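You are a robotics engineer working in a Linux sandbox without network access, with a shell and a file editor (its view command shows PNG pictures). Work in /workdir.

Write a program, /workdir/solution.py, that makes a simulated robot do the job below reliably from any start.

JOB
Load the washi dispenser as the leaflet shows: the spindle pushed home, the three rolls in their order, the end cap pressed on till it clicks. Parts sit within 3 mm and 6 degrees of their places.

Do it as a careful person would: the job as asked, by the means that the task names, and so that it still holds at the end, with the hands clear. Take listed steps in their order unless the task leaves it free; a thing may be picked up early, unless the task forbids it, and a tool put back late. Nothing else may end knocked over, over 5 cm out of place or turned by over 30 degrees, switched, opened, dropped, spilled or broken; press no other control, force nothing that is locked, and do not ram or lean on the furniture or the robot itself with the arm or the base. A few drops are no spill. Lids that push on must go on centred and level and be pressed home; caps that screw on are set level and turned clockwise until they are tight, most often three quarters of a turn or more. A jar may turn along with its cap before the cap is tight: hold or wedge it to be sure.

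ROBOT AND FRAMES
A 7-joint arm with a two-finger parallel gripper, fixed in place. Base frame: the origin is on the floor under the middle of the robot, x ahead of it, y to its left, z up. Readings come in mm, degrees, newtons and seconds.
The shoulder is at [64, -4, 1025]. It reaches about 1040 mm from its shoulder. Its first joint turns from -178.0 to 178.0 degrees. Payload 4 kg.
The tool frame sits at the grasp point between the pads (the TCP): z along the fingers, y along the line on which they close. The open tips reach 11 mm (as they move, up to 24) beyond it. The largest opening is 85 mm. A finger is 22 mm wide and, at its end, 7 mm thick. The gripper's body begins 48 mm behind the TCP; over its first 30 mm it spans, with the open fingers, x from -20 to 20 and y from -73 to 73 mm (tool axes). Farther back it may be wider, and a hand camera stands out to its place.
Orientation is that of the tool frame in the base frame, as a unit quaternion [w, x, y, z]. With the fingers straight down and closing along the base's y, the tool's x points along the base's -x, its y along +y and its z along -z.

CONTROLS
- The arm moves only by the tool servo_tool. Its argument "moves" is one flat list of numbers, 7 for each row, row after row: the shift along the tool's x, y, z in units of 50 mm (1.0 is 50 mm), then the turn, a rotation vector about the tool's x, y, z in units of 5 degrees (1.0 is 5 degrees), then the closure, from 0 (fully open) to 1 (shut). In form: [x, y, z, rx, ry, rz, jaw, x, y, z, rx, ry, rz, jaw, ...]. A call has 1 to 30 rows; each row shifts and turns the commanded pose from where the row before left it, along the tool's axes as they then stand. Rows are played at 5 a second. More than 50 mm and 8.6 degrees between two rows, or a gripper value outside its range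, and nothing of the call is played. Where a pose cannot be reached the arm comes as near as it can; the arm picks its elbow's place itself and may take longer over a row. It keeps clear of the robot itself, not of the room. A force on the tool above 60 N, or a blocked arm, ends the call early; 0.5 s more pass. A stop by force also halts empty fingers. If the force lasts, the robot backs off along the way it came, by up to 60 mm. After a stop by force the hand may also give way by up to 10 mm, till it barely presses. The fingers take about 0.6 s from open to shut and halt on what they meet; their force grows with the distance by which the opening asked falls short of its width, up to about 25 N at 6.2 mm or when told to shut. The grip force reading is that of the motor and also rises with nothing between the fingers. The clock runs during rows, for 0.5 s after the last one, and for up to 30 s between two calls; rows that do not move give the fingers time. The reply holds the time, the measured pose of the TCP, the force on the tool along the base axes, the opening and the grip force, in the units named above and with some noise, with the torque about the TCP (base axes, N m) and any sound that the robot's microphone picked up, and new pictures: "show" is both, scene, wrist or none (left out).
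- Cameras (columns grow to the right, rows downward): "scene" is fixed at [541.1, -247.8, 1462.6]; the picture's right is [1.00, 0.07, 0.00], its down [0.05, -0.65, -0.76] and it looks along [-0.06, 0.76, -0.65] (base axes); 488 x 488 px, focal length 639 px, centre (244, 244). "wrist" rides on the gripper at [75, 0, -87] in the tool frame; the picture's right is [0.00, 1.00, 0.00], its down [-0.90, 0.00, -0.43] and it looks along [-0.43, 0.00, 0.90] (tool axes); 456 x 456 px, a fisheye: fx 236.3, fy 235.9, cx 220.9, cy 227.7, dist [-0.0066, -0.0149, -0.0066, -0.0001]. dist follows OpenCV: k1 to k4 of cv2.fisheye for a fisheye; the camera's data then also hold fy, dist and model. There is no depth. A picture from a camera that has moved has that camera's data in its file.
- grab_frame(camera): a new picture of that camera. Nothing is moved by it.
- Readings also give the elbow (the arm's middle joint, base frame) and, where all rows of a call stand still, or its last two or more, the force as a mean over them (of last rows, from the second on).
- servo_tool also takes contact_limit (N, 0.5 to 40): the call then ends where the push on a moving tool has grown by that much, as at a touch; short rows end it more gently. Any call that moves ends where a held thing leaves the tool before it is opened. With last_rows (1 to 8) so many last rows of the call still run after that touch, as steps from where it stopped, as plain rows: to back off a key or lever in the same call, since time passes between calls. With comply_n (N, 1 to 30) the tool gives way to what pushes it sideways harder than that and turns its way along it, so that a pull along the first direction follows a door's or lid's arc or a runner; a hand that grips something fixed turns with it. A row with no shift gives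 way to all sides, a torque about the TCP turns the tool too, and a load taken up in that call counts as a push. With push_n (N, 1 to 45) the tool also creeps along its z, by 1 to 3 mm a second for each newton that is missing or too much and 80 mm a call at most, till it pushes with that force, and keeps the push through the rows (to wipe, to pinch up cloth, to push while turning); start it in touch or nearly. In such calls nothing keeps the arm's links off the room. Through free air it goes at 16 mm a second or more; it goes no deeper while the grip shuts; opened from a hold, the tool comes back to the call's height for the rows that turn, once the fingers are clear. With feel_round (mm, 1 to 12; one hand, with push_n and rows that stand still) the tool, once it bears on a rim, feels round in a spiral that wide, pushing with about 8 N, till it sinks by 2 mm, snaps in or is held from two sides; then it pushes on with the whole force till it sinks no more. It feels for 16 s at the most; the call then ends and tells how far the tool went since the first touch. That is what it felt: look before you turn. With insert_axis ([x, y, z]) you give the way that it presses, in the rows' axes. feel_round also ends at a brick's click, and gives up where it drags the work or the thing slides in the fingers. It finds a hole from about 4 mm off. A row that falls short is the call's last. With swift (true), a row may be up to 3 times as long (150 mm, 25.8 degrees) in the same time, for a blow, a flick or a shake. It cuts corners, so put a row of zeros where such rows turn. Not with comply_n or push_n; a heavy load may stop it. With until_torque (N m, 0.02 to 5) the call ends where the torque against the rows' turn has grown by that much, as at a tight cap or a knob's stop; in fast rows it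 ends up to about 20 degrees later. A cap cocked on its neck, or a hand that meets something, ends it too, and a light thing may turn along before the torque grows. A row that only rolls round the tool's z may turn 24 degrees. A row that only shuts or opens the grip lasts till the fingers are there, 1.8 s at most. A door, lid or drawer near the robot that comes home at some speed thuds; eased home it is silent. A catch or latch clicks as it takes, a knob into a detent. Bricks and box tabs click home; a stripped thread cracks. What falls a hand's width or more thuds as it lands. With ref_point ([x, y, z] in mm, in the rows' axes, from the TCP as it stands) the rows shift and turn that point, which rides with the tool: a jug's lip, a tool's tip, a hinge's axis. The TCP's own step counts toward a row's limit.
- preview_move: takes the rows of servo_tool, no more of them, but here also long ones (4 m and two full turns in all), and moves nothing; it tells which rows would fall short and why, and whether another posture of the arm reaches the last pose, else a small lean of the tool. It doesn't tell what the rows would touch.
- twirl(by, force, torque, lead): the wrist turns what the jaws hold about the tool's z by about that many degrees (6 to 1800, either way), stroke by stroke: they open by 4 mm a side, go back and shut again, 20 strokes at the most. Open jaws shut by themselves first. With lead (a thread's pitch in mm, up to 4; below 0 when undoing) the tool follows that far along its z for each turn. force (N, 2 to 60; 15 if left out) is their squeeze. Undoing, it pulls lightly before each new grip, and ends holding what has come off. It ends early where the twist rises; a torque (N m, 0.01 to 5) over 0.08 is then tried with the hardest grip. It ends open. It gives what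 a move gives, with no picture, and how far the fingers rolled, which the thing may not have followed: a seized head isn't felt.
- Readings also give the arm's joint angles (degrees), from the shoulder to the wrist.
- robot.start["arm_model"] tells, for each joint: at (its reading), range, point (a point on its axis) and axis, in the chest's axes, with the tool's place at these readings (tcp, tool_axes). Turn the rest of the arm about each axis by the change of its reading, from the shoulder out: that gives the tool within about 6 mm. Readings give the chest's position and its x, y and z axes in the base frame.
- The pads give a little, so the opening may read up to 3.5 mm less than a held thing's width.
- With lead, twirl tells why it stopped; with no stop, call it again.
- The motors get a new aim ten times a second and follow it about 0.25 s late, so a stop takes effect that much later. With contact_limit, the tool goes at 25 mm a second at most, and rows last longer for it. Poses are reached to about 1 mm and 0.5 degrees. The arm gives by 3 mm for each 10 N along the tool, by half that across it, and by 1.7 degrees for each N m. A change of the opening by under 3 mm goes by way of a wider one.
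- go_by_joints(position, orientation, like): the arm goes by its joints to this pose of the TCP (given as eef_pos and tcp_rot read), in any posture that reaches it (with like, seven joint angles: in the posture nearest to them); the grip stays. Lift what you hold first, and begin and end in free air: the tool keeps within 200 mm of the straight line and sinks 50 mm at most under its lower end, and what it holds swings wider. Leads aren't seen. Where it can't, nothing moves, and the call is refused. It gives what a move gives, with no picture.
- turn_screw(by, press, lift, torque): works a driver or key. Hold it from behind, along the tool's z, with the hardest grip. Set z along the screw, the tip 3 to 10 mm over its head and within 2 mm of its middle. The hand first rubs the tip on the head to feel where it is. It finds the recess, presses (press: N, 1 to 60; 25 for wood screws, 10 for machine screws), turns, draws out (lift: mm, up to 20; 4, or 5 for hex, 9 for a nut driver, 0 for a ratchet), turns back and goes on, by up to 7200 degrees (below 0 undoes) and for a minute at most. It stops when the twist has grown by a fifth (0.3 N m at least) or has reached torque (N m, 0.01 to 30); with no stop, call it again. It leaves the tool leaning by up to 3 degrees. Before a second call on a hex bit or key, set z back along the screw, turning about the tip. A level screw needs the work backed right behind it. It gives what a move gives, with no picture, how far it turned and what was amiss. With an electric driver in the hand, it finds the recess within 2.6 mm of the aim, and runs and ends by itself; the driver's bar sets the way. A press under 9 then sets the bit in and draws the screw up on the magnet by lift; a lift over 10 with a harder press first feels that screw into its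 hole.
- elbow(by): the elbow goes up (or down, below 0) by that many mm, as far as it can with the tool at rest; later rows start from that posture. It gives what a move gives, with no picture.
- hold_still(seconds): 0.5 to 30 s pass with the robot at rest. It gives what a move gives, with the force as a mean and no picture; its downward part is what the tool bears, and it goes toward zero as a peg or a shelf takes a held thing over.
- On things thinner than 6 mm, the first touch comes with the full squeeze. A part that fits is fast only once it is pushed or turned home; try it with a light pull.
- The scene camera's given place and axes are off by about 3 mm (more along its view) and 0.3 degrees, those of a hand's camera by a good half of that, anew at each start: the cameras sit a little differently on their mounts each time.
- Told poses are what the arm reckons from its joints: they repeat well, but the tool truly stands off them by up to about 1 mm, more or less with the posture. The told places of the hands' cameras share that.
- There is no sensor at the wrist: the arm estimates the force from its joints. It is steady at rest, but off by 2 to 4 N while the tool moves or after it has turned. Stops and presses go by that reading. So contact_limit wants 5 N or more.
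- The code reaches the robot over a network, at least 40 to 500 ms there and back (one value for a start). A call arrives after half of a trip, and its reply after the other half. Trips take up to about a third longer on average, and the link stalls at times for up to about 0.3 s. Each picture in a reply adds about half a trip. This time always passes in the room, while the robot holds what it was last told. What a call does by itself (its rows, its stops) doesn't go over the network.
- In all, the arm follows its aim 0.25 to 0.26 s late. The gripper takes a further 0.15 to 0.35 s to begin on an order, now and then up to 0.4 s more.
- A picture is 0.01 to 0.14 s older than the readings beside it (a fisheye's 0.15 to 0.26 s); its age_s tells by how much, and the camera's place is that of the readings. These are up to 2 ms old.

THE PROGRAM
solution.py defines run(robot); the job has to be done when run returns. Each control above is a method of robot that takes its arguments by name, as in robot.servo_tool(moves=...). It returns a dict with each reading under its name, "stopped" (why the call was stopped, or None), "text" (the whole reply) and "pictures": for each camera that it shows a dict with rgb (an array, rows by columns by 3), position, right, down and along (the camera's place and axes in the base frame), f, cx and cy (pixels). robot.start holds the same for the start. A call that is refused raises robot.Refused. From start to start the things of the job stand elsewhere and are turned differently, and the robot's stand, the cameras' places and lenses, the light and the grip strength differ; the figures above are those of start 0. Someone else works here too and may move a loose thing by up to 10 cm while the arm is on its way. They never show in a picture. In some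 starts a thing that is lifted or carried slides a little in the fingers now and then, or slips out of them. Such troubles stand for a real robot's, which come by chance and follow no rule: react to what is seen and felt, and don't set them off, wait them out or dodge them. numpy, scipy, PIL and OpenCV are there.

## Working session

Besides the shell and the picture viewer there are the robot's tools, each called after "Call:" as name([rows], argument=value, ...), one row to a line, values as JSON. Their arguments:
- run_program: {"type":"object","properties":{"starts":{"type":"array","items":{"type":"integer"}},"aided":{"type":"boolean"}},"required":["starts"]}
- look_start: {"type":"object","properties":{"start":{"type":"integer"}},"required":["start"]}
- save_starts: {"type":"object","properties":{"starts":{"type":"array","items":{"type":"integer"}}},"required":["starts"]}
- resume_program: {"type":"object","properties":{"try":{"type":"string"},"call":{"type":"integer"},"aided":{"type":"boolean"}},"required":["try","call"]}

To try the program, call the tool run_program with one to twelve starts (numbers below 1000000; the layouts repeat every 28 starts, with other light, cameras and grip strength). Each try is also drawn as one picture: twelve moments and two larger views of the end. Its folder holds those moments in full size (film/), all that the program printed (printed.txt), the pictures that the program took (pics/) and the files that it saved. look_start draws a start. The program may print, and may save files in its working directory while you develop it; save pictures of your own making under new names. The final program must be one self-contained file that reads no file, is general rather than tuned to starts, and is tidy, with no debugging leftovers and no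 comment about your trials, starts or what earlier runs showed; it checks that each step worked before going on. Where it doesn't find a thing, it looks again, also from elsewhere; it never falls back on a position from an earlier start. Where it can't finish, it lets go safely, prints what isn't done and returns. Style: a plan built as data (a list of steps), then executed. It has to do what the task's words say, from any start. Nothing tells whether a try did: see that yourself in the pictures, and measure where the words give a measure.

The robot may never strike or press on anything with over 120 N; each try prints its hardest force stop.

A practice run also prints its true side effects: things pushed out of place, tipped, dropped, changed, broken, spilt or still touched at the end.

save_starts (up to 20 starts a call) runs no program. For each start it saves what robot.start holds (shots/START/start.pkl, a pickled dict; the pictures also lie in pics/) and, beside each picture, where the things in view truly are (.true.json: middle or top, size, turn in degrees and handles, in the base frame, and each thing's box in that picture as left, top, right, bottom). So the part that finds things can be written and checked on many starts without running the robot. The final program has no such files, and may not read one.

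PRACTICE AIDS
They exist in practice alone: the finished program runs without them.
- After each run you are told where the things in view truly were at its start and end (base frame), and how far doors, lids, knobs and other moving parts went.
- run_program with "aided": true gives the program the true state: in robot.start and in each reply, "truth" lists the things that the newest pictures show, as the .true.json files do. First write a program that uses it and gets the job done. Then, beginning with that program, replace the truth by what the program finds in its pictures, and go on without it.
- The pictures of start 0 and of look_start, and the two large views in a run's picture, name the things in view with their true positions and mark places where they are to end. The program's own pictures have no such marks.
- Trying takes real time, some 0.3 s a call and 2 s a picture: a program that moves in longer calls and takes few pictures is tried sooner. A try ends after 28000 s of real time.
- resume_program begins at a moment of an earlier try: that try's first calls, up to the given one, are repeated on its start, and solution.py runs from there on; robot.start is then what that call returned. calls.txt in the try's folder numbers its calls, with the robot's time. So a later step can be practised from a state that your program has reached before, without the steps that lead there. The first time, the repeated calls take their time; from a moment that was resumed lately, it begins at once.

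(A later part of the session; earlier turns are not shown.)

View /workdir/v/t44.png

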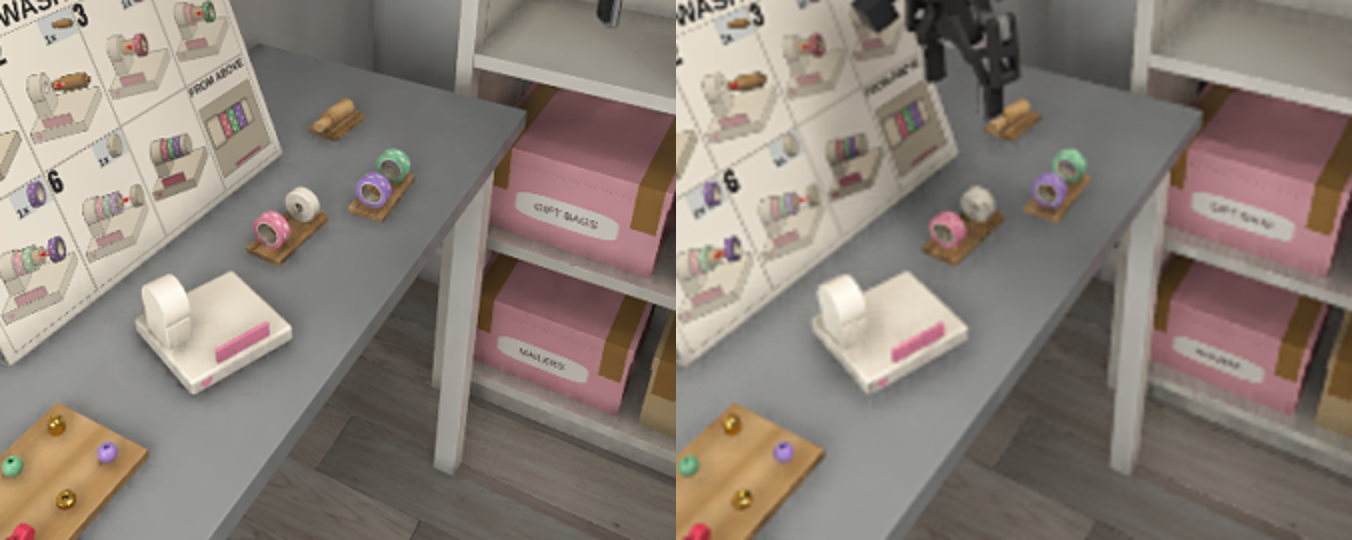

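```bash
cd /workdir && cat build.sh && wc -l src/*.py && cat src/d_task.py
```

```text
#!/bin/sh
cd /workdir
if [ "$1" = final ]; then cat src/*.py > solution.py
elif [ "$1" = drop ]; then (cat src/*.py dev/hook.py; sed "s/DROP_PROB/$2/; s/+SEED/+${3:-0}/" dev/drop.py) > solution.py
else cat src/*.py dev/hook.py > solution.py; fi; python -c "import solution"
  296 src/a_geom.py
  352 src/b_vision.py
  169 src/c_arm.py
  574 src/d_task.py
 1391 total


# ---------------------------------------------------------------- the job

@dataclass
class Step:
    """One part to be loaded. Places are those of its origin along the dispenser's axis."""
    shape: Shape
    finish: str      # "home": pushed to its stop, "place": set at its place, "click": pressed on
    front: float     # where it is lined up, clear of everything
    entry: float     # where it first meets its seat
    borne: float     # from where on the seat bears it
    place: float     # where it is to end
    slack: float     # how far off that place it is left without a second push
    diameter: float  # where the fingers take it
    hold_at: float   # where along its axis they take it
    depth: float     # how far their tips reach beyond its axis


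PLAN = [
    #    shape    finish   front entry borne place slack diameter hold_at depth
    Step(SPINDLE, "home",  27.0, 20.0, 10.0,  0.5,  2.0,  24.0,   28.0,    7.5),
    Step(PINK,    "place", 70.5, 55.5, 43.5,  8.2,  2.5,  38.0,    6.0,   12.0),
    Step(GREEN,   "place", 70.5, 55.5, 43.5, 23.4,  2.5,  38.0,    6.0,   12.0),
    Step(PURPLE,  "place", 70.5, 55.5, 43.5, 38.8,  1.5,  38.0,    6.0,   12.0),
    Step(CAP,     "click", 70.5, 63.5, 60.5, 56.0,  2.5,  38.0,    6.0,   12.0),
]

SURVEY = [(50, 580), (36, 580), (22, 610), (8, 650)]         # bearing and distance of each picture
PROBES = [(0, 0), (0, 0.9), (0, -0.9), (1, 0), (-1, 0),      # sideways and upward, for each try at a seat
          (1.3, 1.3), (-1.3, 1.3), (1.3, -1.3), (-1.3, -1.3)]
PRESSES = [(5.0, 1.5, 7), (9.0, 1.5, 8), (7.0, 11.0, 1)]     # downward, stroke and strokes, on the cap
DROOP = make_pose(-0.4 * Z, turn(1.8 * Y))                   # of the spindle in its socket
TOLERANCE = 2.5  # greatest error of a loaded part's place
LIKELY = 0.22    # least rating for which a spot is worth a close look
SURE = 0.55      # least support of a fit in close pictures
HOVER = 42       # how far short of a part the hand stops to look
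GAP = 14         # how much wider than a part the fingers open
THICKNESS = 15   # of a roll or the cap
TOUCH = 5        # N
ATTEMPTS = 8


def score_of(option):
    """Options are tuples that begin with their cost or merit."""
    return option[0]


def along(distance):
    return make_pose(distance * X)


def rolled(angle):
    return make_pose(axes=turn(angle * X))


def load_on(socket, steps):
    """The parts of these steps, each with its pose on the dispenser."""
    return [(step.shape, socket @ DROOP @ along(step.place)) for step in steps]


def grip_on(step, sense, pitch, lean=0):
    """The tool's pose in the frame of the part; sense is 1 if the camera is on the outer side.

    The hand is pitched outward and leaned round the axis. The pads stay behind the part's inner
    face, and the tips over what it lies on.
    """
    sin_pitch, sin_lean, sin_double = np.abs(np.sin(np.radians([pitch, lean, 2 * pitch])))
    depth = step.depth - (11 * sin_pitch + 12 * sin_lean if step.shape is SPINDLE else 6 * sin_lean)
    crossing = make_pose((step.hold_at + 5.5 * sin_double) * X, turn(pitch * Y))
    return crossing @ axis_pose((finger_tip(step.diameter) - depth) * Z, sense * X, -Z)


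def by_faces(grip):
    return abs(grip[0, 1]) > 0.7


def girth(step, grip):
    """How wide the part is between the pads."""
    return THICKNESS if by_faces(grip) else step.diameter


def suits_loading(step, grip):
    """Whether the hand stands about upright on the part, and can press the cap with its pads clear."""
    crossing = grip[0, 3] - grip[2, 3] * grip[0, 2] / grip[2, 2]
    return not by_faces(grip) and abs(grip[0, 2]) < 0.45 and (step.finish != "click" or 2 < crossing < 13)


class Loader:
    def __init__(self, robot):
        self.arm = Arm(robot)
        self.table = None
        self.poses = {}      # where each thing was last seen
        self.refuted = []    # (shape, pose) where a close look showed that it is not
        self.blocked = []    # poses of the tool that something was in the way of
        self.overview = []   # two pictures of the dispenser as it stands now
        self.loaded = []     # the steps that are done
        self.held = None     # the step of the part in the hand
        self.in_hand = None  # that part's pose in the tool frame
        self.borne = False   # whether the dispenser would bear it

    # ------------------------------------------------------------ finding things

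    def held_girth(self):
        return girth(self.held, inverse(self.in_hand))

    def still_held(self):
        return self.held is not None and self.arm.width > self.held_girth() - 5

    def look(self, measure=True):
        """Take a picture, and measure in it how a held part sits in the fingers."""
        view = self.arm.look()
        if self.held:
            shape = self.held.shape
            if not self.still_held():
                raise Trouble("it slipped out of the fingers")
            if measure:
                pose, support = fit_widely(shape, [view], view.tool @ self.in_hand, (3, 0.5, 3, 0.01, 4, 0.7),
                                           (12, 0, 12, 0, 20, 0), self.others(shape))
                if support < 0.5:
                    raise Trouble("it is not to be made out in the fingers")
                self.in_hand = inverse(view.tool) @ pose
            view.covers.append((shape, view.tool @ self.in_hand))
        return view

    def others(self, shape):
        """The things known to stand on the table or to be loaded, but for this one."""
        return [(other, pose) for other, pose in self.poses.items() if other is not shape]

    def put(self, shape, pose):
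        """Note where a thing is; what is loaded goes with the dispenser."""
        self.poses[shape] = pose
        if shape is DISPENSER:
            self.poses.update(load_on(pose, self.loaded))

    def survey(self):
        """Look along the table, keeping off its far end, and find what is on it."""
        def look_from(place):
            self.arm.travel(within_reach(hand_down(place + Z * (TABLE + 210), bearing(place) + 90)))
            return self.look()

        self.arm.unfold(hand_down(heading(45) * 470 + Z * (TABLE + 310), 135))
        *near, last = (heading(azimuth) * distance for azimuth, distance in SURVEY)
        views = [look_from(place) for place in near]
        self.table = table = Table(views)
        views.append(look_from(last + table.along * max(0, table.end + 110 - last @ table.along)))
        self.arm.calibrate(views)
        table.trace_end(views)
        table.map_clutter(views)
        for shape in [DISPENSER] + [step.shape for step in PLAN]:
            self.search_for(shape, views)

    def search_for(self, shape, views):
        """Note the likeliest place of a thing; a place counts for less each time that it was refuted."""
        def chance(hit):
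            return hit[0] * 0.7 ** sum(s is shape and alike(pose, hit[1], 25, 181) for s, pose in self.refuted)

        best = max(search(shape, views, self.table), key=chance, default=None)
        if best and chance(best) > LIKELY:
            self.put(shape, best[1])

    def find(self, shape):
        """Look along the whole table for a thing whose place isn't known, from two sides."""
        table = self.table
        for side, height in ((1, 190), (-1, 230)):
            if shape in self.poses:
                return
            views = []
            for offset in np.linspace(max(table.end + 160, -450), 220, 6)[::-side]:
                place = table.middle(table.along * offset, TABLE + height)
                place -= table.inward * max(0, np.hypot(*place[:2]) - 740)
                self.arm.travel(within_reach(hand_down(place, bearing(side * table.along))), table)
                views.append(self.look())
            table.map_clutter(views)
            for other in {shape, *(step.shape for step in PLAN if step not in self.loaded and step is not self.held)}:
                self.search_for(other, views)
        if shape not in self.poses:
            raise Trouble(f"the {shape.name} is nowhere to be seen")

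    def measure(self, shape, views, guess, load):
        """The pose of a thing near a guess, or None; a part may also lean on something."""
        if shape is DISPENSER:
            others = load_on(guess, load)
            pose, support = fit_widely(shape, views, guess, (5, 5, 1.5, 0.01, 0.01, 5), (4, 4, 0, 0, 0, 0), others)
        else:
            others = self.others(shape)
            pose, support = fit_widely(shape, views, guess, (5, 5, 3, 0.01, 1, 5), (4, 4, 8, 0, 0, 0), others)
            if support < 0.75:
                leaning, more = fit_widely(shape, views, guess, (4, 4, 4, 0.01, 8, 8), (4, 4, 4, 0, 20, 20), others)
                if more - 0.1 > support:
                    pose, support = leaning, more - 0.1
        over_table = pose[2, 3] > TABLE + min(height for _, height in shape.lies) - 5
        if support > SURE and over_table and rate_in_all(shape, views, pose, others) > 0.36:
            return turned_to_its_hole(pose, views[-1]) if shape is CAP else pose
        return None

    def follow(self, shape, views, load=()):
        """Measure a thing in close pictures, or else search the last for it; tells whether it was found."""
        last = self.poses.pop(shape)

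        def guesses():
            yield last
            yield from (pose for rating, pose in search(shape, views[-1:], self.table)[:3] if rating > LIKELY)

        for guess in guesses():
            pose = self.measure(shape, views, guess, load)
            if pose is not None:
                self.put(shape, pose)
                return True
        self.refuted.append((shape, last))
        return False

    def view_dispenser(self, load):
        """Measure the dispenser, with the parts of these steps on it, from above and from the side."""
        arm, views, points = self.arm, [], hand_points(self.arm.opening)
        for _ in range(8):
            self.find(DISPENSER)
            socket = self.poses[DISPENSER]
            tools = [socket @ hand_down(28 * X + (CARRY - socket[2, 3]) * Z - 53 * heading(yaw), yaw)
                     for yaw in (0, 180)]
            tool = min(tools, key=lambda t: self.strain(t, points) + 0.2 * abs(wrist_angle(t) - arm.wrist))
            if views:
                tool = shifted(views[0].tool, -75 * np.sign(socket[:3, 1] @ self.table.inward) * socket[:3, 1])
            tool = within_reach(tool)
            room = self.table.clearance(carry(tool, points))
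            arm.travel(shifted(tool, self.table.inward * min(0, room - 20)), self.table)
            views.append(self.look())
            if not self.follow(DISPENSER, views, load) or not alike(socket, self.poses[DISPENSER], 15, 10):
                views = []
            if len(views) == 2:
                self.overview = views
                return
        raise Trouble("the dispenser could not be made out clearly")

    def dispenser_stays(self, view):
        """Whether a picture shows the dispenser where it was measured; if not, the overview is void."""
        socket = self.poses[DISPENSER]
        load = load_on(socket, self.loaded)
        fits = [fit(DISPENSER, [view], socket @ along(x), (5, 5, 0.3, 0.01, 0.01, 5), load) for x in (0, -4, 4, -8, 8)]
        # Little of it shows past the hand, so a fit counts for more the more edges it explains.
        pose, support = max(fits, key=lambda hit: hit[1] * np.sqrt(len(view.outline(DISPENSER, hit[0], load)[0])))
        if support < 0.5 or not alike(pose, socket, 2.5, 2):
            self.overview = []
        return bool(self.overview)

    def seat_for(self, step, views):
        """The frame along whose axis the part goes in: the socket's, or that of the loaded spindle."""
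        socket = self.poses[DISPENSER]
        if step.shape is SPINDLE:
            return socket
        pose, support = fit(SPINDLE, views, socket @ DROOP, (0.3, 0.3, 0.1, 0.01, 0.2, 1), self.others(SPINDLE), 3)
        return pose if support > 0.4 else socket @ DROOP

    def inspect(self, step):
        """The pose in which a part sits on the dispenser; None if it isn't there."""
        self.view_dispenser(self.loaded + [step])
        shape, views = step.shape, self.overview
        axis, others = self.poses[DISPENSER] @ DROOP, self.others(shape)
        fits = [fit(shape, views, axis @ along(x), (5, 0.3, 0.3, 0.01, 0.3, 0.5), others)
                for x in np.arange(step.place, step.entry, 3)]
        merit, pose = max(((rate_in_all(shape, views, pose, others) + support / 2, pose) for pose, support in fits),
                          key=score_of)
        if shape is CAP:
            merit *= peg_covered(axis, views)
        return pose if merit > 0.5 else None

    # ------------------------------------------------------------ choosing poses of the hand

    def strain(self, tool, points, obstacles=()):
        """Nought if the hand at this pose is well within reach and clear of the things round it."""
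        points = carry(tool, points)
        gap = min((shape.distance(carry(inverse(pose), points)) for shape, pose in obstacles
                   if np.linalg.norm(pose[:3, 3] - tool[:3, 3]) < 320), default=50)
        return (awkwardness(tool) + 8 * max(0, 8 - gap) + 60 * max(0, 2 - gap)
                + 1.5 * max(0, 20 - self.table.clearance(points))
                + max(0, self.table.end - 25 - (points @ self.table.along).min())
                + 20 * max(0, TABLE + 2 - points[:, 2].min()))

    def low_strain(self, tool, points, obstacles, clutter):
        """The same for a hand that comes down to the table itself, where rests and other things lie."""
        placed = carry(tool, points)
        over = placed[np.isfinite(clutter.query(placed[:, :2], distance_upper_bound=6)[0])]
        return (self.strain(tool, points, obstacles) + 1.5 * (TABLE + 30 - over[:, 2].min(initial=TABLE + 30))
                + 0.03 * abs(wrist_angle(tool) - self.arm.wrist))

    def lean_at_seat(self, step, grip):
        """The cost of loading a part that is held so, and the best lean of the hand for it."""
        socket, points = self.poses[DISPENSER], hand_points(step.diameter + GAP)
        loose = [(s.shape, self.poses[s.shape]) for s in PLAN[PLAN.index(step) + 1:] if s.shape in self.poses]
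        return min((abs(lean) + max(self.strain(socket @ along(x) @ rolled(lean) @ grip, points, loose)
                                    for x in (step.front, step.place)), lean) for lean in range(-18, 19, 6))

    def upright_grips(self, step):
        """The ways to take a part whose axis is level: (cost, tool's pose, the same in the part's frame)."""
        pose, obstacles = self.poses[step.shape], self.others(step.shape)
        ways = [pose, pose @ HALF_TURN] if step.finish == "place" else [pose]
        points = hand_points(step.diameter + GAP)
        for sense, pitch in product((1, -1), range(-15, 16, 5)):
            at_seat, _ = self.lean_at_seat(step, grip_on(step, sense, pitch))
            for way, lean in product(ways, range(-20, 21, 4)):
                grip = grip_on(step, sense, pitch, lean)
                tool = axis_pose(way[:3, 3], way[:3, 0]) @ rolled(lean) @ grip
                turning = (abs(wrist_angle(tool) - self.arm.wrist)
                           + abs(wrist_angle(tool) - wrist_angle(self.poses[DISPENSER] @ grip)))
                cost = at_seat + self.strain(tool, points, obstacles) + abs(lean) + 2 * abs(pitch)
                yield cost + 0.03 * turning, tool, grip

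    def face_grips(self, step):
        """The ways to lift a standing roll or cap by its faces, for when its sides are boxed in."""
        pose, obstacles = self.poses[step.shape], self.others(step.shape)
        points = hand_points(THICKNESS + GAP)
        for sense, lean in product((1, -1), range(-20, 21, 10)):
            grip = axis_pose((finger_tip(THICKNESS) - 2) * Z, sense * Y, -Z)
            tool = axis_pose(pose[:3, 3], pose[:3, 0]) @ rolled(lean) @ grip
            cost = self.strain(tool, points, obstacles) + abs(lean) + 0.03 * abs(wrist_angle(tool) - self.arm.wrist)
            yield cost + 140, tool, grip

    def slanting_grips(self, step):
        """The ways to take a part that has fallen over, slanting so that it can be stood up."""
        pose, obstacles = self.poses[step.shape], self.others(step.shape)
        flip = np.eye(4) if pose[2, 0] > 0 else HALF_TURN
        points, clutter = hand_points(step.diameter + GAP), self.table.clutter
        clutter = KDTree(clutter[np.linalg.norm((clutter - pose[:3, 3])[:, :2], axis=1) > 34, :2])
        for pitch, lean in product(range(15, 46, 5), range(0, 360, 15)):
            grip = flip @ grip_on(step, 1, pitch)
            tool = axis_pose(pose[:3, 3], pose[:3, 0], X) @ rolled(lean) @ grip
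            cost = self.low_strain(tool, points, obstacles, clutter) + 2 * max(0, pitch - 40)
            yield cost + 0.5 * angle_between(tool[:3, 2], -Z), tool, grip

    def best_grip(self, step, chosen):
        """The tool's pose for taking a loose part, in the room and in its frame; near the one chosen before."""
        if lying(self.poses[step.shape]):
            options = [*self.slanting_grips(step)]
        else:
            options = [*self.upright_grips(step), *(self.face_grips(step) if step.shape is not SPINDLE else ())]

        def cost(option):
            own, tool, _ = option
            change = 0 if chosen is None else min(40, 0.6 * np.linalg.norm(turn_between(chosen, tool)))
            failures = sum(alike(way, other, 15, 35) for way in (tool, tool @ HALF_TURN) for other in self.blocked)
            return own + change + 80 * failures

        return min(options, key=cost)[1:]

    def places_to_stand(self):
        """The ways to stand the held part on a bare spot of the table: (cost, the part's pose)."""
        step, table = self.held, self.table
        points, clutter = hand_points(self.held_girth() + GAP), KDTree(table.clutter[:, :2])
        spots = [table.along * offset + table.inward * (table.front + depth) + Z * (TABLE + step.diameter / 2)
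                 for offset, depth in product(np.arange(table.end + 160, 200, 25), (70, 100, 130, 160))]
        spots = [(max(0, 65 - clutter.query(spot[:2])[0]) + 0.03 * np.linalg.norm(spot - self.arm.pose[:3, 3]), spot)
                 for spot in spots]
        for (cost, spot), angle in product(sorted(spots, key=score_of)[:30], range(0, 360, 20)):
            pose = axis_pose(spot, heading(angle)) @ along(-step.hold_at)
            cost += self.low_strain(pose @ inverse(self.in_hand), points, self.others(step.shape), clutter)
            yield cost + 10 * abs(heading(angle) @ table.along), pose

    # ------------------------------------------------------------ taking and leaving a part

    def take(self, step, tool, grip):
        """Go in along the fingers from just short of a part, and shut them on it."""
        arm, hover, width = self.arm, backed(tool, HOVER), girth(step, grip)
        arm.go(hover)
        arm.settle(hover)
        if not arm.move(backed(arm.aim, -HOVER), stride=5, contact_limit=10) and not alike(arm.pose, tool, 3, 5):
            self.blocked.append(tool)
            arm.move(hover)
            raise Trouble("the fingers met something on the way down")
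        arm.grip(0)
        if abs(arm.width - width + 0.6) > 2.5:
            self.blocked.append(tool)
            arm.grip(width + GAP)
            arm.move(hover)
            raise Trouble("the fingers missed it")
        self.held, self.in_hand = step, inverse(grip)

    def pick(self, step):
        """Go over a part, measure it from high up and from close by, and lift it off the table."""
        arm, tool, close = self.arm, None, False
        for _ in range(8):
            self.find(DISPENSER)
            self.find(step.shape)
            tool, grip = self.best_grip(step, tool)
            hover, arm.opening = backed(tool, HOVER), girth(step, grip) + GAP
            if close and alike(arm.aim, hover, 10, 20):
                self.take(step, tool, grip)
                del self.poses[step.shape]
                arm.go(shifted(backed(tool, 20), 15 * Z), stride=15)
                return
            close = alike(arm.aim, shifted(hover, Z * (arm.aim[2, 3] - hover[2, 3])), 25, 20)
            if close:
                arm.go(hover, stride=20)
            else:
                arm.travel(within_reach(shifted(hover, Z * (CARRY - hover[2, 3]))), self.table)
            close &= self.follow(step.shape, [self.look()])
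        raise Trouble("it could not be made out clearly")

    def retake(self, step, pose):
        """Grip a part that sits on the dispenser."""
        options = []
        for sense, pitch in product((1, -1), range(-15, 16, 5)):
            grip = grip_on(step, sense, pitch)
            cost, lean = self.lean_at_seat(step, grip)
            tool = pose @ rolled(lean) @ grip
            options.append((cost + 2 * abs(pitch) + 0.05 * abs(wrist_angle(tool) - self.arm.wrist), tool, grip))
        _, tool, grip = min(options, key=score_of)
        self.arm.travel(backed(tool, HOVER), self.table)
        self.take(step, tool, grip)
        self.borne = True

    def release(self):
        self.arm.grip(self.held_girth() + GAP)
        self.held, self.borne = None, False
        self.arm.go(backed(self.arm.aim, HOVER), stride=15)

    def set_down(self):
        """Stand the held part on the table with its axis level."""
        _, pose = min(self.places_to_stand(), key=score_of)
        tool = pose @ inverse(self.in_hand)
        self.arm.travel(shifted(tool, 25 * Z), self.table)
        self.arm.move(shifted(tool, -3 * Z), stride=2.5, contact_limit=TOUCH)
        if self.still_held():
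            self.put(self.held.shape, pose)
        self.release()

    def empty_hand(self):
        if self.held:
            self.arm.grip(0)
            if self.still_held() and not self.borne:
                self.set_down()
            else:
                self.release()

    # ------------------------------------------------------------ loading a part

    def depth_of_held(self, seat):
        return (inverse(seat) @ self.arm.pose @ self.in_hand)[0, 3]

    def line_up(self, step, probe):
        """Bring the held part just short of its seat; returns the seat, or None if the dispenser has moved."""
        arm, views = self.arm, []
        if not self.overview:
            self.view_dispenser(self.loaded)
        seat = self.seat_for(step, self.overview)

        def tool_at(x):
            cost, lean = self.lean_at_seat(step, inverse(self.in_hand))
            if cost > 80 or not suits_loading(step, inverse(self.in_hand)):
                raise Trouble("it sits badly in the fingers")
            return seat @ make_pose((x, *probe)) @ rolled(lean) @ inverse(self.in_hand)

        arm.travel(shifted(tool_at(step.front), 52 * Z), self.table)
        views.append(self.look())
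        if not self.dispenser_stays(views[-1]):
            return None
        arm.move(shifted(tool_at(step.front), 45 * Z))
        arrived = arm.move(tool_at(step.front), stride=5, contact_limit=10)
        views.append(self.look())
        if not (self.dispenser_stays(views[-1]) and arrived):
            return None
        # Seat and part are measured in the same pictures, so that the camera's own errors cancel.
        socket = self.poses[DISPENSER]
        socket, support = fit(DISPENSER, views, socket, (2, 2, 0.3, 0.01, 0.01, 1), load_on(socket, self.loaded))
        if support > SURE:
            self.put(DISPENSER, socket)
            seat = self.seat_for(step, views)
        start = tool_at(step.entry + 4)
        arm.move(start, stride=3, contact_limit=10)
        arm.settle(start, contact_limit=10)
        return seat

    def slide(self, seat, goal):
        """Slide the held part along its seat to goal, or as far as it goes; returns how far that is."""
        before, depth = np.inf, self.depth_of_held(seat)
        while depth > goal + 0.5 and before - depth > 1 and self.still_held():
            self.arm.move(shifted(self.arm.aim, seat[:3, 0] * (goal - depth)), stride=1.5, contact_limit=TOUCH)
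            before, depth = depth, self.depth_of_held(seat)
        return depth

    def insert(self, step):
        """Feed the held part in till its seat bears it, watching that it doesn't push the dispenser along."""
        arm = self.arm
        for probe in PROBES:
            seat = self.line_up(step, probe)
            if seat is None:
                seat = self.line_up(step, probe)
            if seat is None:
                continue
            if all(self.slide(seat, goal) < goal + 2 and self.dispenser_stays(self.look(measure=False))
                   for goal in sorted({step.entry - 5, step.borne - 2}, reverse=True)):
                self.borne = True
                arm.move(shifted(arm.aim, -seat[:3, 1:3] @ probe))
                return seat
            arm.move(shifted(arm.aim, seat[:3, 0] * (step.front - self.depth_of_held(seat))), stride=4)
        raise Trouble("it would not go in")

    def clicked(self):
        return any("snap" in sound or "click" in sound for sound in self.arm.sounds)

    def press(self, seat):
        """Press the cap till it clicks; bearing down on it keeps the dispenser from sliding away."""
        arm = self.arm
        for downward, stroke, strokes in PRESSES:
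            if self.clicked() or not self.still_held():
                return
            arm.move(shifted(arm.aim, -downward * Z), stride=2.5)
            for _ in range(strokes):
                if not self.clicked():
                    arm.move(shifted(arm.aim, -stroke * seat[:3, 0]))
            lag = (arm.pose[:3, 3] - arm.aim[:3, 3]) @ seat[:3, 0]
            arm.move(shifted(arm.aim, lag * seat[:3, 0] + downward * Z))

    def fetch(self, step):
        """Get a part into the hand, held so that it can be loaded."""
        self.pick(step)
        if not suits_loading(step, inverse(self.in_hand)):
            self.look(measure=not by_faces(inverse(self.in_hand)))
            self.set_down()
            self.pick(step)

    def load(self, step):
        """Load a part from the table, or push it on if it is on the dispenser already, and check it."""
        self.arm.opening = step.diameter + GAP
        pose = None if self.overview and step.shape in self.poses else self.inspect(step)
        if pose is None:
            self.fetch(step)
            self.arm.sounds.clear()
            seat, slack = self.insert(step), step.slack
        else:
            self.retake(step, pose)
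            seat, slack = self.poses[DISPENSER] @ DROOP, TOLERANCE
        if step.finish == "click":
            self.slide(seat, step.place - 1)
            self.press(seat)
        self.slide(seat, step.place - (0 if step.finish == "place" else 4))
        self.release()
        self.check(step, slack)
        self.loaded.append(step)
        self.put(DISPENSER, self.poses[DISPENSER])

    def check(self, step, slack):
        pose = self.inspect(step)
        if pose is None:
            raise Trouble("it did not stay on the dispenser")
        error = carry(inverse(self.poses[DISPENSER]), pose[:3, 3])[0] - step.place
        if abs(error) > slack:
            raise Trouble(f"it is {error:.1f} mm off its place")
        if step.finish == "click" and not self.clicked():
            raise Trouble("it has not clicked")

    def withdraw(self):
        self.arm.go(within_reach(shifted(self.arm.aim, Z * (CARRY + 60 - self.arm.aim[2, 3]))))

    def attempt(self, name, action, *arguments):
        """Try an action, each time with an empty hand, till it works; tells whether it did."""
        for _ in range(ATTEMPTS):
            try:
                self.empty_hand()
                action(*arguments)
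                return True
            except Trouble as trouble:
                print(f"{name}: {trouble}")
        return False


def run(robot):
    loader = Loader(robot)
    if loader.attempt("survey", loader.survey):
        for step in PLAN:
            if not loader.attempt(step.shape.name, loader.load, step):
                break
    loader.attempt("withdrawal", loader.withdraw)
    left = [step.shape.name for step in PLAN if step not in loader.loaded]
    print("Not loaded: " + ", ".join(left) if left else "The dispenser is loaded.")
```

```bash
cd /workdir && cat src/a_geom.py src/c_arm.py
```

```text
"""Load the washi dispenser: spindle, pink, green and purple roll, end cap.

Lengths are in mm and angles in degrees; a pose is a 4 x 4 matrix. Each part has its axis along
its own x, which points away from the dispenser's tower once the part is in place. The
dispenser's frame sits in the mouth of its socket, so that every place is a point on its x axis.
"""
from copy import copy
from dataclasses import dataclass, field
from functools import cached_property
from itertools import product

import cv2
import numpy as np
from scipy.spatial import KDTree
from scipy.spatial.transform import Rotation

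X, Y, Z = np.eye(3)
TABLE = 740.0        # height of the table top
TABLE_DEPTH = 272.0  # from its front edge to the foot of the leaflets


class Trouble(Exception):
    """A step did not go as planned."""


# ---------------------------------------------------------------- poses

def unit(v):
    return v / (np.linalg.norm(v, axis=-1, keepdims=True) + 1e-12)


def level(v):
    """The horizontal direction of v."""
    return unit(v * (1, 1, 0))


def heading(angle):
    return np.array([np.cos(np.radians(angle)), np.sin(np.radians(angle)), 0.0])


def bearing(v):
    return np.degrees(np.arctan2(v[1], v[0]))


def wrap(angle):
    return (angle + 180) % 360 - 180


def turn(rotation_vector):
    return Rotation.from_rotvec(rotation_vector, degrees=True).as_matrix()


def turn_between(a, b):
    """The rotation vector, in the axes of pose a, that leads to the axes of pose b."""
    return Rotation.from_matrix(a[:3, :3].T @ b[:3, :3]).as_rotvec(degrees=True)


def make_pose(position=(0, 0, 0), axes=np.eye(3)):
    pose = np.eye(4)
    pose[:3, :3], pose[:3, 3] = axes, position
    return pose


def axis_pose(position, axis, up=Z):
    """A pose with its x along axis and its z as near to up as may be."""
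    side = unit(np.cross(up + 1e-6 * X, axis))
    return make_pose(position, np.column_stack([axis, side, np.cross(axis, side)]))


def nudge(six):
    """The pose that a shift (three numbers) and a rotation vector (three more) stand for."""
    return make_pose(six[:3], turn(six[3:]))


def shifted(pose, by):
    return make_pose(pose[:3, 3] + by, pose[:3, :3])


def carry(pose, points):
    return points @ pose[:3, :3].T + pose[:3, 3]


def angle_between(a, b):
    return np.degrees(np.arccos(np.clip(unit(a) @ unit(b), -1, 1)))


def alike(a, b, distance, angle):
    """Whether two poses differ by less than this in place and in the direction of their x axes."""
    return np.linalg.norm(a[:3, 3] - b[:3, 3]) < distance and angle_between(a[:3, 0], b[:3, 0]) < angle


inverse = np.linalg.inv
HALF_TURN = make_pose(axes=turn(180 * Z))


# ---------------------------------------------------------------- shapes

def line(a, b, spacing):
    """Points along a straight edge, and the edge's direction at each."""
    a, b = np.array(a, float), np.array(b, float)
    count = max(2, int(np.linalg.norm(b - a) / spacing))
    points = a + (b - a) * ((np.arange(count) + 1) / (count + 1))[:, None]
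    return points, np.tile(unit(b - a), (count, 1))


def circle(x, radius, arc=(0, 360), spacing=2.0):
    """Points along a circle round the x axis, and its direction at each."""
    count = int(np.radians(arc[1] - arc[0]) * radius / spacing)
    a = np.radians(arc[0] + (arc[1] - arc[0]) * (np.arange(count) + 0.5) / count)
    return (np.column_stack([np.full(count, x), radius * np.cos(a), radius * np.sin(a)]),
            np.column_stack([0 * a, -np.sin(a), np.cos(a)]))


def slab(start, step, low, high):
    """Where rays enter and leave the space between two planes."""
    step = np.where(np.abs(step) < 1e-9, 1e-9, step)
    a, b = (low - start) / step, (high - start) / step
    return np.minimum(a, b), np.maximum(a, b)


SKIN = 0.3  # solids hide what lies deeper in or behind them than this


@dataclass
class Block:
    low: tuple
    high: tuple
    rounding: float = 0.0  # radius of its edges

    def distance(self, points):
        return np.linalg.norm(points - np.clip(points, self.low, self.high), axis=1)

    def flanks(self, eye):
        """The lines on the level, rounded edges that bound the block as seen from eye."""
        lines, core = [], np.array([self.low, self.high]) + self.rounding * np.array([[1], [-1]])
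        for along, across in ((0, 1), (1, 0)) if self.rounding else ():
            for side, storey in ((0, 0), (0, 1), (1, 0), (1, 1)):
                ends = core.copy()
                ends[:, across], ends[:, 2] = core[side, across], core[storey, 2]
                normal = unit(np.cross(eye - ends[0], np.eye(3)[along]))
                normal *= np.sign(normal[2] * (storey - 0.5))
                if normal[across] * (side - 0.5) > 0:
                    lines.append(line(*(ends + self.rounding * normal), 2.5))
        return lines

    def hides(self, points, eye):
        skin = SKIN + 0.3 * self.rounding
        enter, leave = slab(points, eye - points, np.add(self.low, skin), np.subtract(self.high, skin))
        return np.maximum(enter.max(1), 0) < np.minimum(leave.min(1), 1)

    def edges(self, spacing, along=(0, 1, 2)):
        ends = np.array([self.low, self.high], float)
        corners = [np.array([i, j, k]) for i in (0, 1) for j in (0, 1) for k in (0, 1)]
        return [line(ends[c, range(3)], ends[c + np.eye(3, dtype=int)[axis], range(3)], spacing)
                for axis in along for c in corners if not c[axis]]


@dataclass
class Rod:
    """A cylinder round the x axis, with a through bore or without."""
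    x0: float
    x1: float
    radius: float
    bore: float = 0.0

    def distance(self, points):
        return np.hypot(points[:, 0] - np.clip(points[:, 0], self.x0, self.x1),
                        np.maximum(np.hypot(points[:, 1], points[:, 2]) - self.radius, 0))

    def hides(self, points, eye):
        step = eye - points
        enter, leave = slab(points[:, 0], step[:, 0], self.x0 + SKIN, self.x1 - SKIN)
        enter, leave = np.maximum(enter, 0), np.minimum(leave, 1)
        p, d = points[:, 1:], step[:, 1:]
        nearest = np.clip(-(p * d).sum(1) / ((d * d).sum(1) + 1e-9), enter, leave)
        near, first, last = (np.linalg.norm(p + d * t[:, None], axis=1) for t in (nearest, enter, leave))
        return (enter < leave) & (near < self.radius - SKIN) & (np.maximum(first, last) > self.bore)

    def flanks(self, eye):
        """The two straight lines that bound the rod as seen from eye."""
        distance = np.hypot(eye[1], eye[2])
        if distance < 1.5 * self.radius:
            return []
        angles = np.arctan2(eye[2], eye[1]) + np.array([1, -1]) * np.arccos(self.radius / distance)
        return [line((self.x0, y, z), (self.x1, y, z), 2.0)
                for y, z in self.radius * np.column_stack([np.cos(angles), np.sin(angles)])]

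    def skin(self):
        """Points spread over the rod's side."""
        count = max(2, int((self.x1 - self.x0) / 6))
        return np.vstack([circle(x, self.radius, spacing=4.0)[0]
                          for x in np.linspace(self.x0 + 2.5, self.x1 - 2.5, count)])


@dataclass(eq=False)
class Shape:
    name: str
    solids: list
    edges: list                                  # (points, directions) of each sharp edge
    patches: dict = field(default_factory=dict)  # colour: points on the surface that have it
    shading: float = 0.6                         # weight of brightness, beside hue, in its edges
    mark: tuple = ()                             # colour, middle and size of the spot to search for
    lies: list = field(default_factory=list)     # (axis, height) for each way that it may lie

    def hides(self, points, eye):
        return np.any([solid.hides(points, eye) for solid in self.solids], axis=0)

    def distance(self, points):
        return min(solid.distance(points).min() for solid in self.solids)

    def outline(self, eye):
        """The edge points that face eye (given in the shape's frame), and their directions."""
        edges = self.edges + [flank for solid in self.solids for flank in solid.flanks(eye)]
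        points, directions = (np.vstack(part) for part in zip(*edges))
        seen = ~self.hides(points, eye)
        return points[seen], directions[seen]


def grid(xs, ys, zs):
    return np.stack(np.meshgrid(xs, ys, zs), -1).reshape(-1, 3).astype(float)


def any_heading(heights, step, span=360):
    return [(heading(angle), height) for height in heights for angle in range(0, span, step)]


def disc_lies(span):
    """A roll or the cap stands or lies flat on a rest, the table or the dispenser."""
    return any_heading((27, 19, 39), 15, span) + [(Z, height) for height in (7.5, 17, 26.5)]


def roll_shape(colour):
    body = Rod(-7.5, 7.5, 18.9, bore=12.7)
    rims = [circle(x, r) for x in (-7.5, 7.5) for r in (18.9, 13.9)]
    faces = [circle(x, 16.3, spacing=4.0)[0] for x in (-7.5, 7.5)]
    return Shape(f"{colour} roll", [body], rims, {colour: np.vstack([body.skin(), *faces])}, 0.15,
                 (colour, (0, 0, 0), 8), disc_lies(180))


def cap_shape():
    body, crown = Rod(-7.2, 5.5, 18.87), Rod(5.0, 7.4, 16.9)
    rims = [circle(-7.0, 18.87), circle(5.5, 18.87), circle(7.4, 16.9), circle(-7.5, 5.4, spacing=1.2)]
    faces = [circle(x, 13.0, spacing=8.0)[0] for x in (-7.5, 7.5)]
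    return Shape("end cap", [body, crown], rims, {"pale": np.vstack([body.skin(), *faces])}, 0.6,
                 ("white", (0, 0, 8), 7), disc_lies(360))


def spindle_shape():
    tenon, body, peg = Rod(-19.4, 0.5, 7.9), Rod(-0.1, 46.0, 11.9), Rod(45.5, 55.3, 4.95)
    rims = [circle(-19.4, 7.75), circle(-0.1, 11.85), circle(46.0, 11.9), circle(55.3, 4.95, spacing=1.5)]
    return Shape("spindle", [tenon, body, peg], rims, {"wood": np.vstack([tenon.skin(), body.skin()])}, 0.4,
                 ("wood", (22, 0, -4), 16), any_heading((20, 12, 31), 8))


def dispenser_shape():
    top = -38.4
    base = Block((-30.0, -65.4, -57.2), (81.0, 40.3, top), rounding=4.0)
    blade = Block((0.8, -61.2, top), (56.1, -57.6, -22.8))
    post = Block((-24.8, -19.5, top - 1), (0.0, 19.5, -10.0))
    head = Rod(-24.8, 0.0, 22.0)
    rims = [circle(-24.8, 22.0, (-20, 200)), circle(0.0, 22.0, (-20, 200)), circle(0.0, 8.1, spacing=1.5)]
    colours = {"plain": np.vstack([grid(range(-20, 75, 15), range(-48, 35, 15), [top]), head.skin()]),
               "pink": grid(range(4, 55, 4), [-60.5, -58.3], [-22.8])}
    return Shape("dispenser", [base, blade, post, head], blade.edges(2.5, (0, 2)) + rims, colours, 0.6,
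                 ("pink", (28.5, -59.4, -26), 12), any_heading((58,), 6))


def finger_tip(width):
    """How far the finger tips reach beyond the TCP at this opening."""
    return 11 + 57 * (np.sqrt(1 - (0.656 - (85 - width) / 114) ** 2) - 0.755)


def hand_shape(width):
    """The gripper in the tool frame; its edges are the pads' outlines against the room."""
    tip, half = finger_tip(width), width / 2 + 0.2
    solids, edges = [Block((-20, -45, -80), (20, 45, -48)), Block((-37, -45, -140), (37, 45, -68))], []
    for side in (1, -1):
        def block(x, y0, y1, z0, z1):
            return Block((-x, min(side * y0, side * y1), z0), (x, max(side * y0, side * y1), z1))
        solids += [block(11, half, half + 7, tip - 38, tip), block(11, half + 6, half + 16, tip - 40, tip - 15),
                   block(14, half, 75, tip - 55, tip - 38), block(19, 0.5 * half + 5, 75, -80, tip - 54)]
        y = side * half
        edges += [line((-10, y, tip), (6, y, tip), 1.0), line((-11, y, tip - 1), (-11, y, tip - 30), 1.5)]
    return Shape("hand", solids, edges)


def hand_points(width):
    """Points on the gripper, its camera and the wrist, for keeping them clear of things."""
    blocks = [*hand_shape(width).solids, Block((45, -20, -120), (98, 20, -80)), Block((-60, -28, -135), (0, 28, -85))]
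    wrist = [Block((-46, -48, -180), (85, 48, -138)), Block((-46, -46, -350), (46, 46, -180))]
    return np.vstack([points for group, spacing in ((blocks, 12), (wrist, 25)) for block in group
                      for points, _ in block.edges(spacing)] + [grid(*zip(b.low, b.high)) for b in blocks])


DISPENSER, SPINDLE, CAP = dispenser_shape(), spindle_shape(), cap_shape()
PINK, GREEN, PURPLE = (roll_shape(colour) for colour in ("pink", "green", "purple"))


# ---------------------------------------------------------------- the arm

SHOULDER = np.array([62.0, -4.0, 1025.0])
UPPER_ARM, FOREARM = 421.0, 314.0
WRIST = 309.5           # from the wrist's middle to the TCP
REACH = 715.0           # of the wrist from the shoulder, with the elbow still bent
CARRY = TABLE + 135     # height of the TCP at which a held part clears everything on the table
OPEN = 85.0


def hand_down(position, yaw):
    return axis_pose(position, heading(yaw), -Z)


def overreach(tool):
    return np.linalg.norm(carry(tool, -WRIST * Z) - SHOULDER) - REACH


def within_reach(tool):
    """The pose, leaned towards the robot as far as the arm needs."""
    hinge = np.cross(level(tool[:3, 3]), Z)
    leaned = [make_pose(tool[:3, 3], turn(lean * hinge) @ tool[:3, :3]) for lean in range(0, 40, 2)]
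    return next((pose for pose in leaned if overreach(pose) <= 0), leaned[-1])


def wrist_joints(tool):
    """What the last three joints read at this pose if the elbow is up."""
    way = carry(tool, -WRIST * Z) - SHOULDER
    span = np.clip(np.linalg.norm(way), 150, 730)
    elbow_axis = np.cross(Z, level(way))
    drop = np.degrees(np.arccos((span ** 2 + FOREARM ** 2 - UPPER_ARM ** 2) / (2 * span * FOREARM)))
    forearm = turn(drop * elbow_axis) @ unit(way)
    wrist_axis = unit(np.cross(forearm, tool[:3, 2]))
    return (angle_between(elbow_axis, wrist_axis), angle_between(forearm, tool[:3, 2]),
            bearing(np.cross(tool[:3, 2], wrist_axis) @ tool[:3, :3]))


def wrist_angle(tool):
    return wrist_joints(tool)[2]


def awkwardness(tool):
    """Nought if the arm takes this pose with all its joints well within their ranges."""
    twist, bend, roll = wrist_joints(tool)
    return (5 * max(0, overreach(tool), -390 - overreach(tool)) + max(0, twist - 80)
            + 4 * max(0, 20 - bend, bend - 103) + 0.5 * max(0, abs(roll) - 160))


def backed(tool, distance):
    return tool @ make_pose(-distance * Z)


class Arm:
    """Moves the tool to poses. Rows count from the commanded pose, which is kept as the aim."""

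    def __init__(self, robot):
        self.robot = robot
        self.opening = OPEN
        self.camera_shift = np.zeros(3)
        self.sounds = []
        self.note(robot.start)
        self.aim = self.pose

    def note(self, reply):
        w, x, y, z = reply["tcp_rot"]
        self.pose = make_pose(reply["eef_pos"], Rotation.from_quat([x, y, z, w]).as_matrix())
        self.width, self.joints = reply["width"], reply["joint angles"]
        self.wrist = self.joints[-1]
        self.sounds.append(str(reply.get("heard", "")))
        self.reply = reply

    def call(self, control, **arguments):
        try:
            self.note(control(**arguments))
        except self.robot.Refused as refusal:
            raise Trouble(f"a move was refused ({refusal})") from refusal

    def play(self, poses, **options):
        """One call, with a row for each pose; tells whether it ran to its end."""
        moves = []
        for last, pose in zip([self.aim, *poses], poses):
            moves += [*carry(inverse(last), pose[:3, 3]) / 50, *turn_between(last, pose) / 5,
                      1 - self.opening / OPEN]
        self.call(self.robot.servo_tool, moves=[float(number) for number in moves], **options)
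        arrived = not self.reply["stopped"] and alike(self.pose, poses[-1], 15, 6)
        self.aim = poses[-1] if arrived else self.pose
        return arrived

    def move(self, *targets, stride=30.0, **options):
        """Go through the targets on straight lines; tells whether nothing stopped the arm."""
        poses = [self.aim]
        for target in targets:
            start = poses[-1]
            six = np.append(carry(inverse(start), target[:3, 3]), turn_between(start, target))
            count = int(max(np.linalg.norm(six[:3]) / stride, np.linalg.norm(six[3:]) / 8)) + 1
            poses += [start @ nudge(six * (k + 1) / count) for k in range(count)]
        return all(self.play(poses[k:k + 30], **options) for k in range(1, len(poses), 30))

    def go(self, *targets, **options):
        """A move through free air."""
        if not self.move(*targets, **options):
            raise Trouble(f"the arm did not get there ({self.reply['stopped'] or 'out of reach'})")

    def settle(self, target, **options):
        """Go to a pose near by, and make up for what the joints' friction leaves of the way."""
        for _ in range(3):
            miss = target[:3, 3] - self.pose[:3, 3]
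            if np.linalg.norm(miss) < 0.4 and np.linalg.norm(turn_between(self.aim, target)) < 0.5:
                break
            if not self.move(make_pose(self.aim[:3, 3] + miss, target[:3, :3]), stride=3, **options):
                break

    def unfold(self, target):
        """If the shoulder is bent over backward, go by the joints to a posture in which it isn't."""
        if self.joints[1] < 0:
            _, bend, roll = wrist_joints(target)
            x, y, z, w = Rotation.from_matrix(target[:3, :3]).as_quat().tolist()
            self.call(self.robot.go_by_joints, position=target[:3, 3].tolist(), orientation=[w, x, y, z],
                      like=[float(angle) for angle in (bearing(target[:3, 3]), 20, 0, 85, 0, bend, roll)])
            self.aim = self.pose

    def raise_elbow(self):
        """Bring the elbow back up if it has drifted far to one side."""
        if abs(self.joints[2]) > 55:
            self.call(self.robot.elbow, by=250)
            self.aim = self.pose

    def travel(self, target, table=None):
        """Go by way of the carrying height; a long turn is made over the middle of the table."""
        self.raise_elbow()
        first, last = (within_reach(shifted(pose, Z * max(0, CARRY - pose[2, 3]))) for pose in (self.aim, target))
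        here = self.wrist + wrap(wrist_angle(first) - self.wrist)
        there = wrist_angle(last)
        if abs(there) > 170:
            there = min(there, there - 360 * np.sign(there), key=lambda angle: abs(angle - here))
        way = []
        if abs(there - here) > 45:
            a, b = (table.middle(pose[:3, 3], pose[2, 3]) if table else pose[:3, 3] for pose in (first, last))
            for share in np.linspace(0, 1, 5):
                place = a + share * (b - a)
                way.append(within_reach(hand_down(place, bearing(place - SHOULDER) + here + share * (there - here))))
        self.go(first, *way, last, target)
        self.raise_elbow()

    def grip(self, opening):
        self.opening = opening
        self.play([self.aim] * 3)

    def look(self):
        self.play([self.aim] * 2, show="wrist")
        return View(self.reply["pictures"]["wrist"], self.pose, self.width, self.camera_shift)

    def calibrate(self, views):
        """Learn how the camera sits on its mount from where the open fingers show in its pictures."""
        shifts = []
        for view in map(copy, views):
            view.covers = []
            pose, support = max((fit(view.hand, [view], view.tool @ make_pose(start), (4, 4, 4, 0.01, 0.01, 0.01))
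                                 for start in grid((-2, 2), (-2, 2), (-4, 0, 4))), key=lambda hit: hit[1])
            if support > 0.7:
                pose, _ = fit(view.hand, [view], pose, (4, 4, 4, 0.01, 0.01, 0.01), reach=2)
                shifts.append(carry(inverse(pose), view.tool[:3, 3]))
        if shifts:
            shift = np.median(shifts, axis=0)
            self.camera_shift = self.camera_shift + shift
            for view in views:
                view.eye = view.eye + view.tool[:3, :3] @ shift
```

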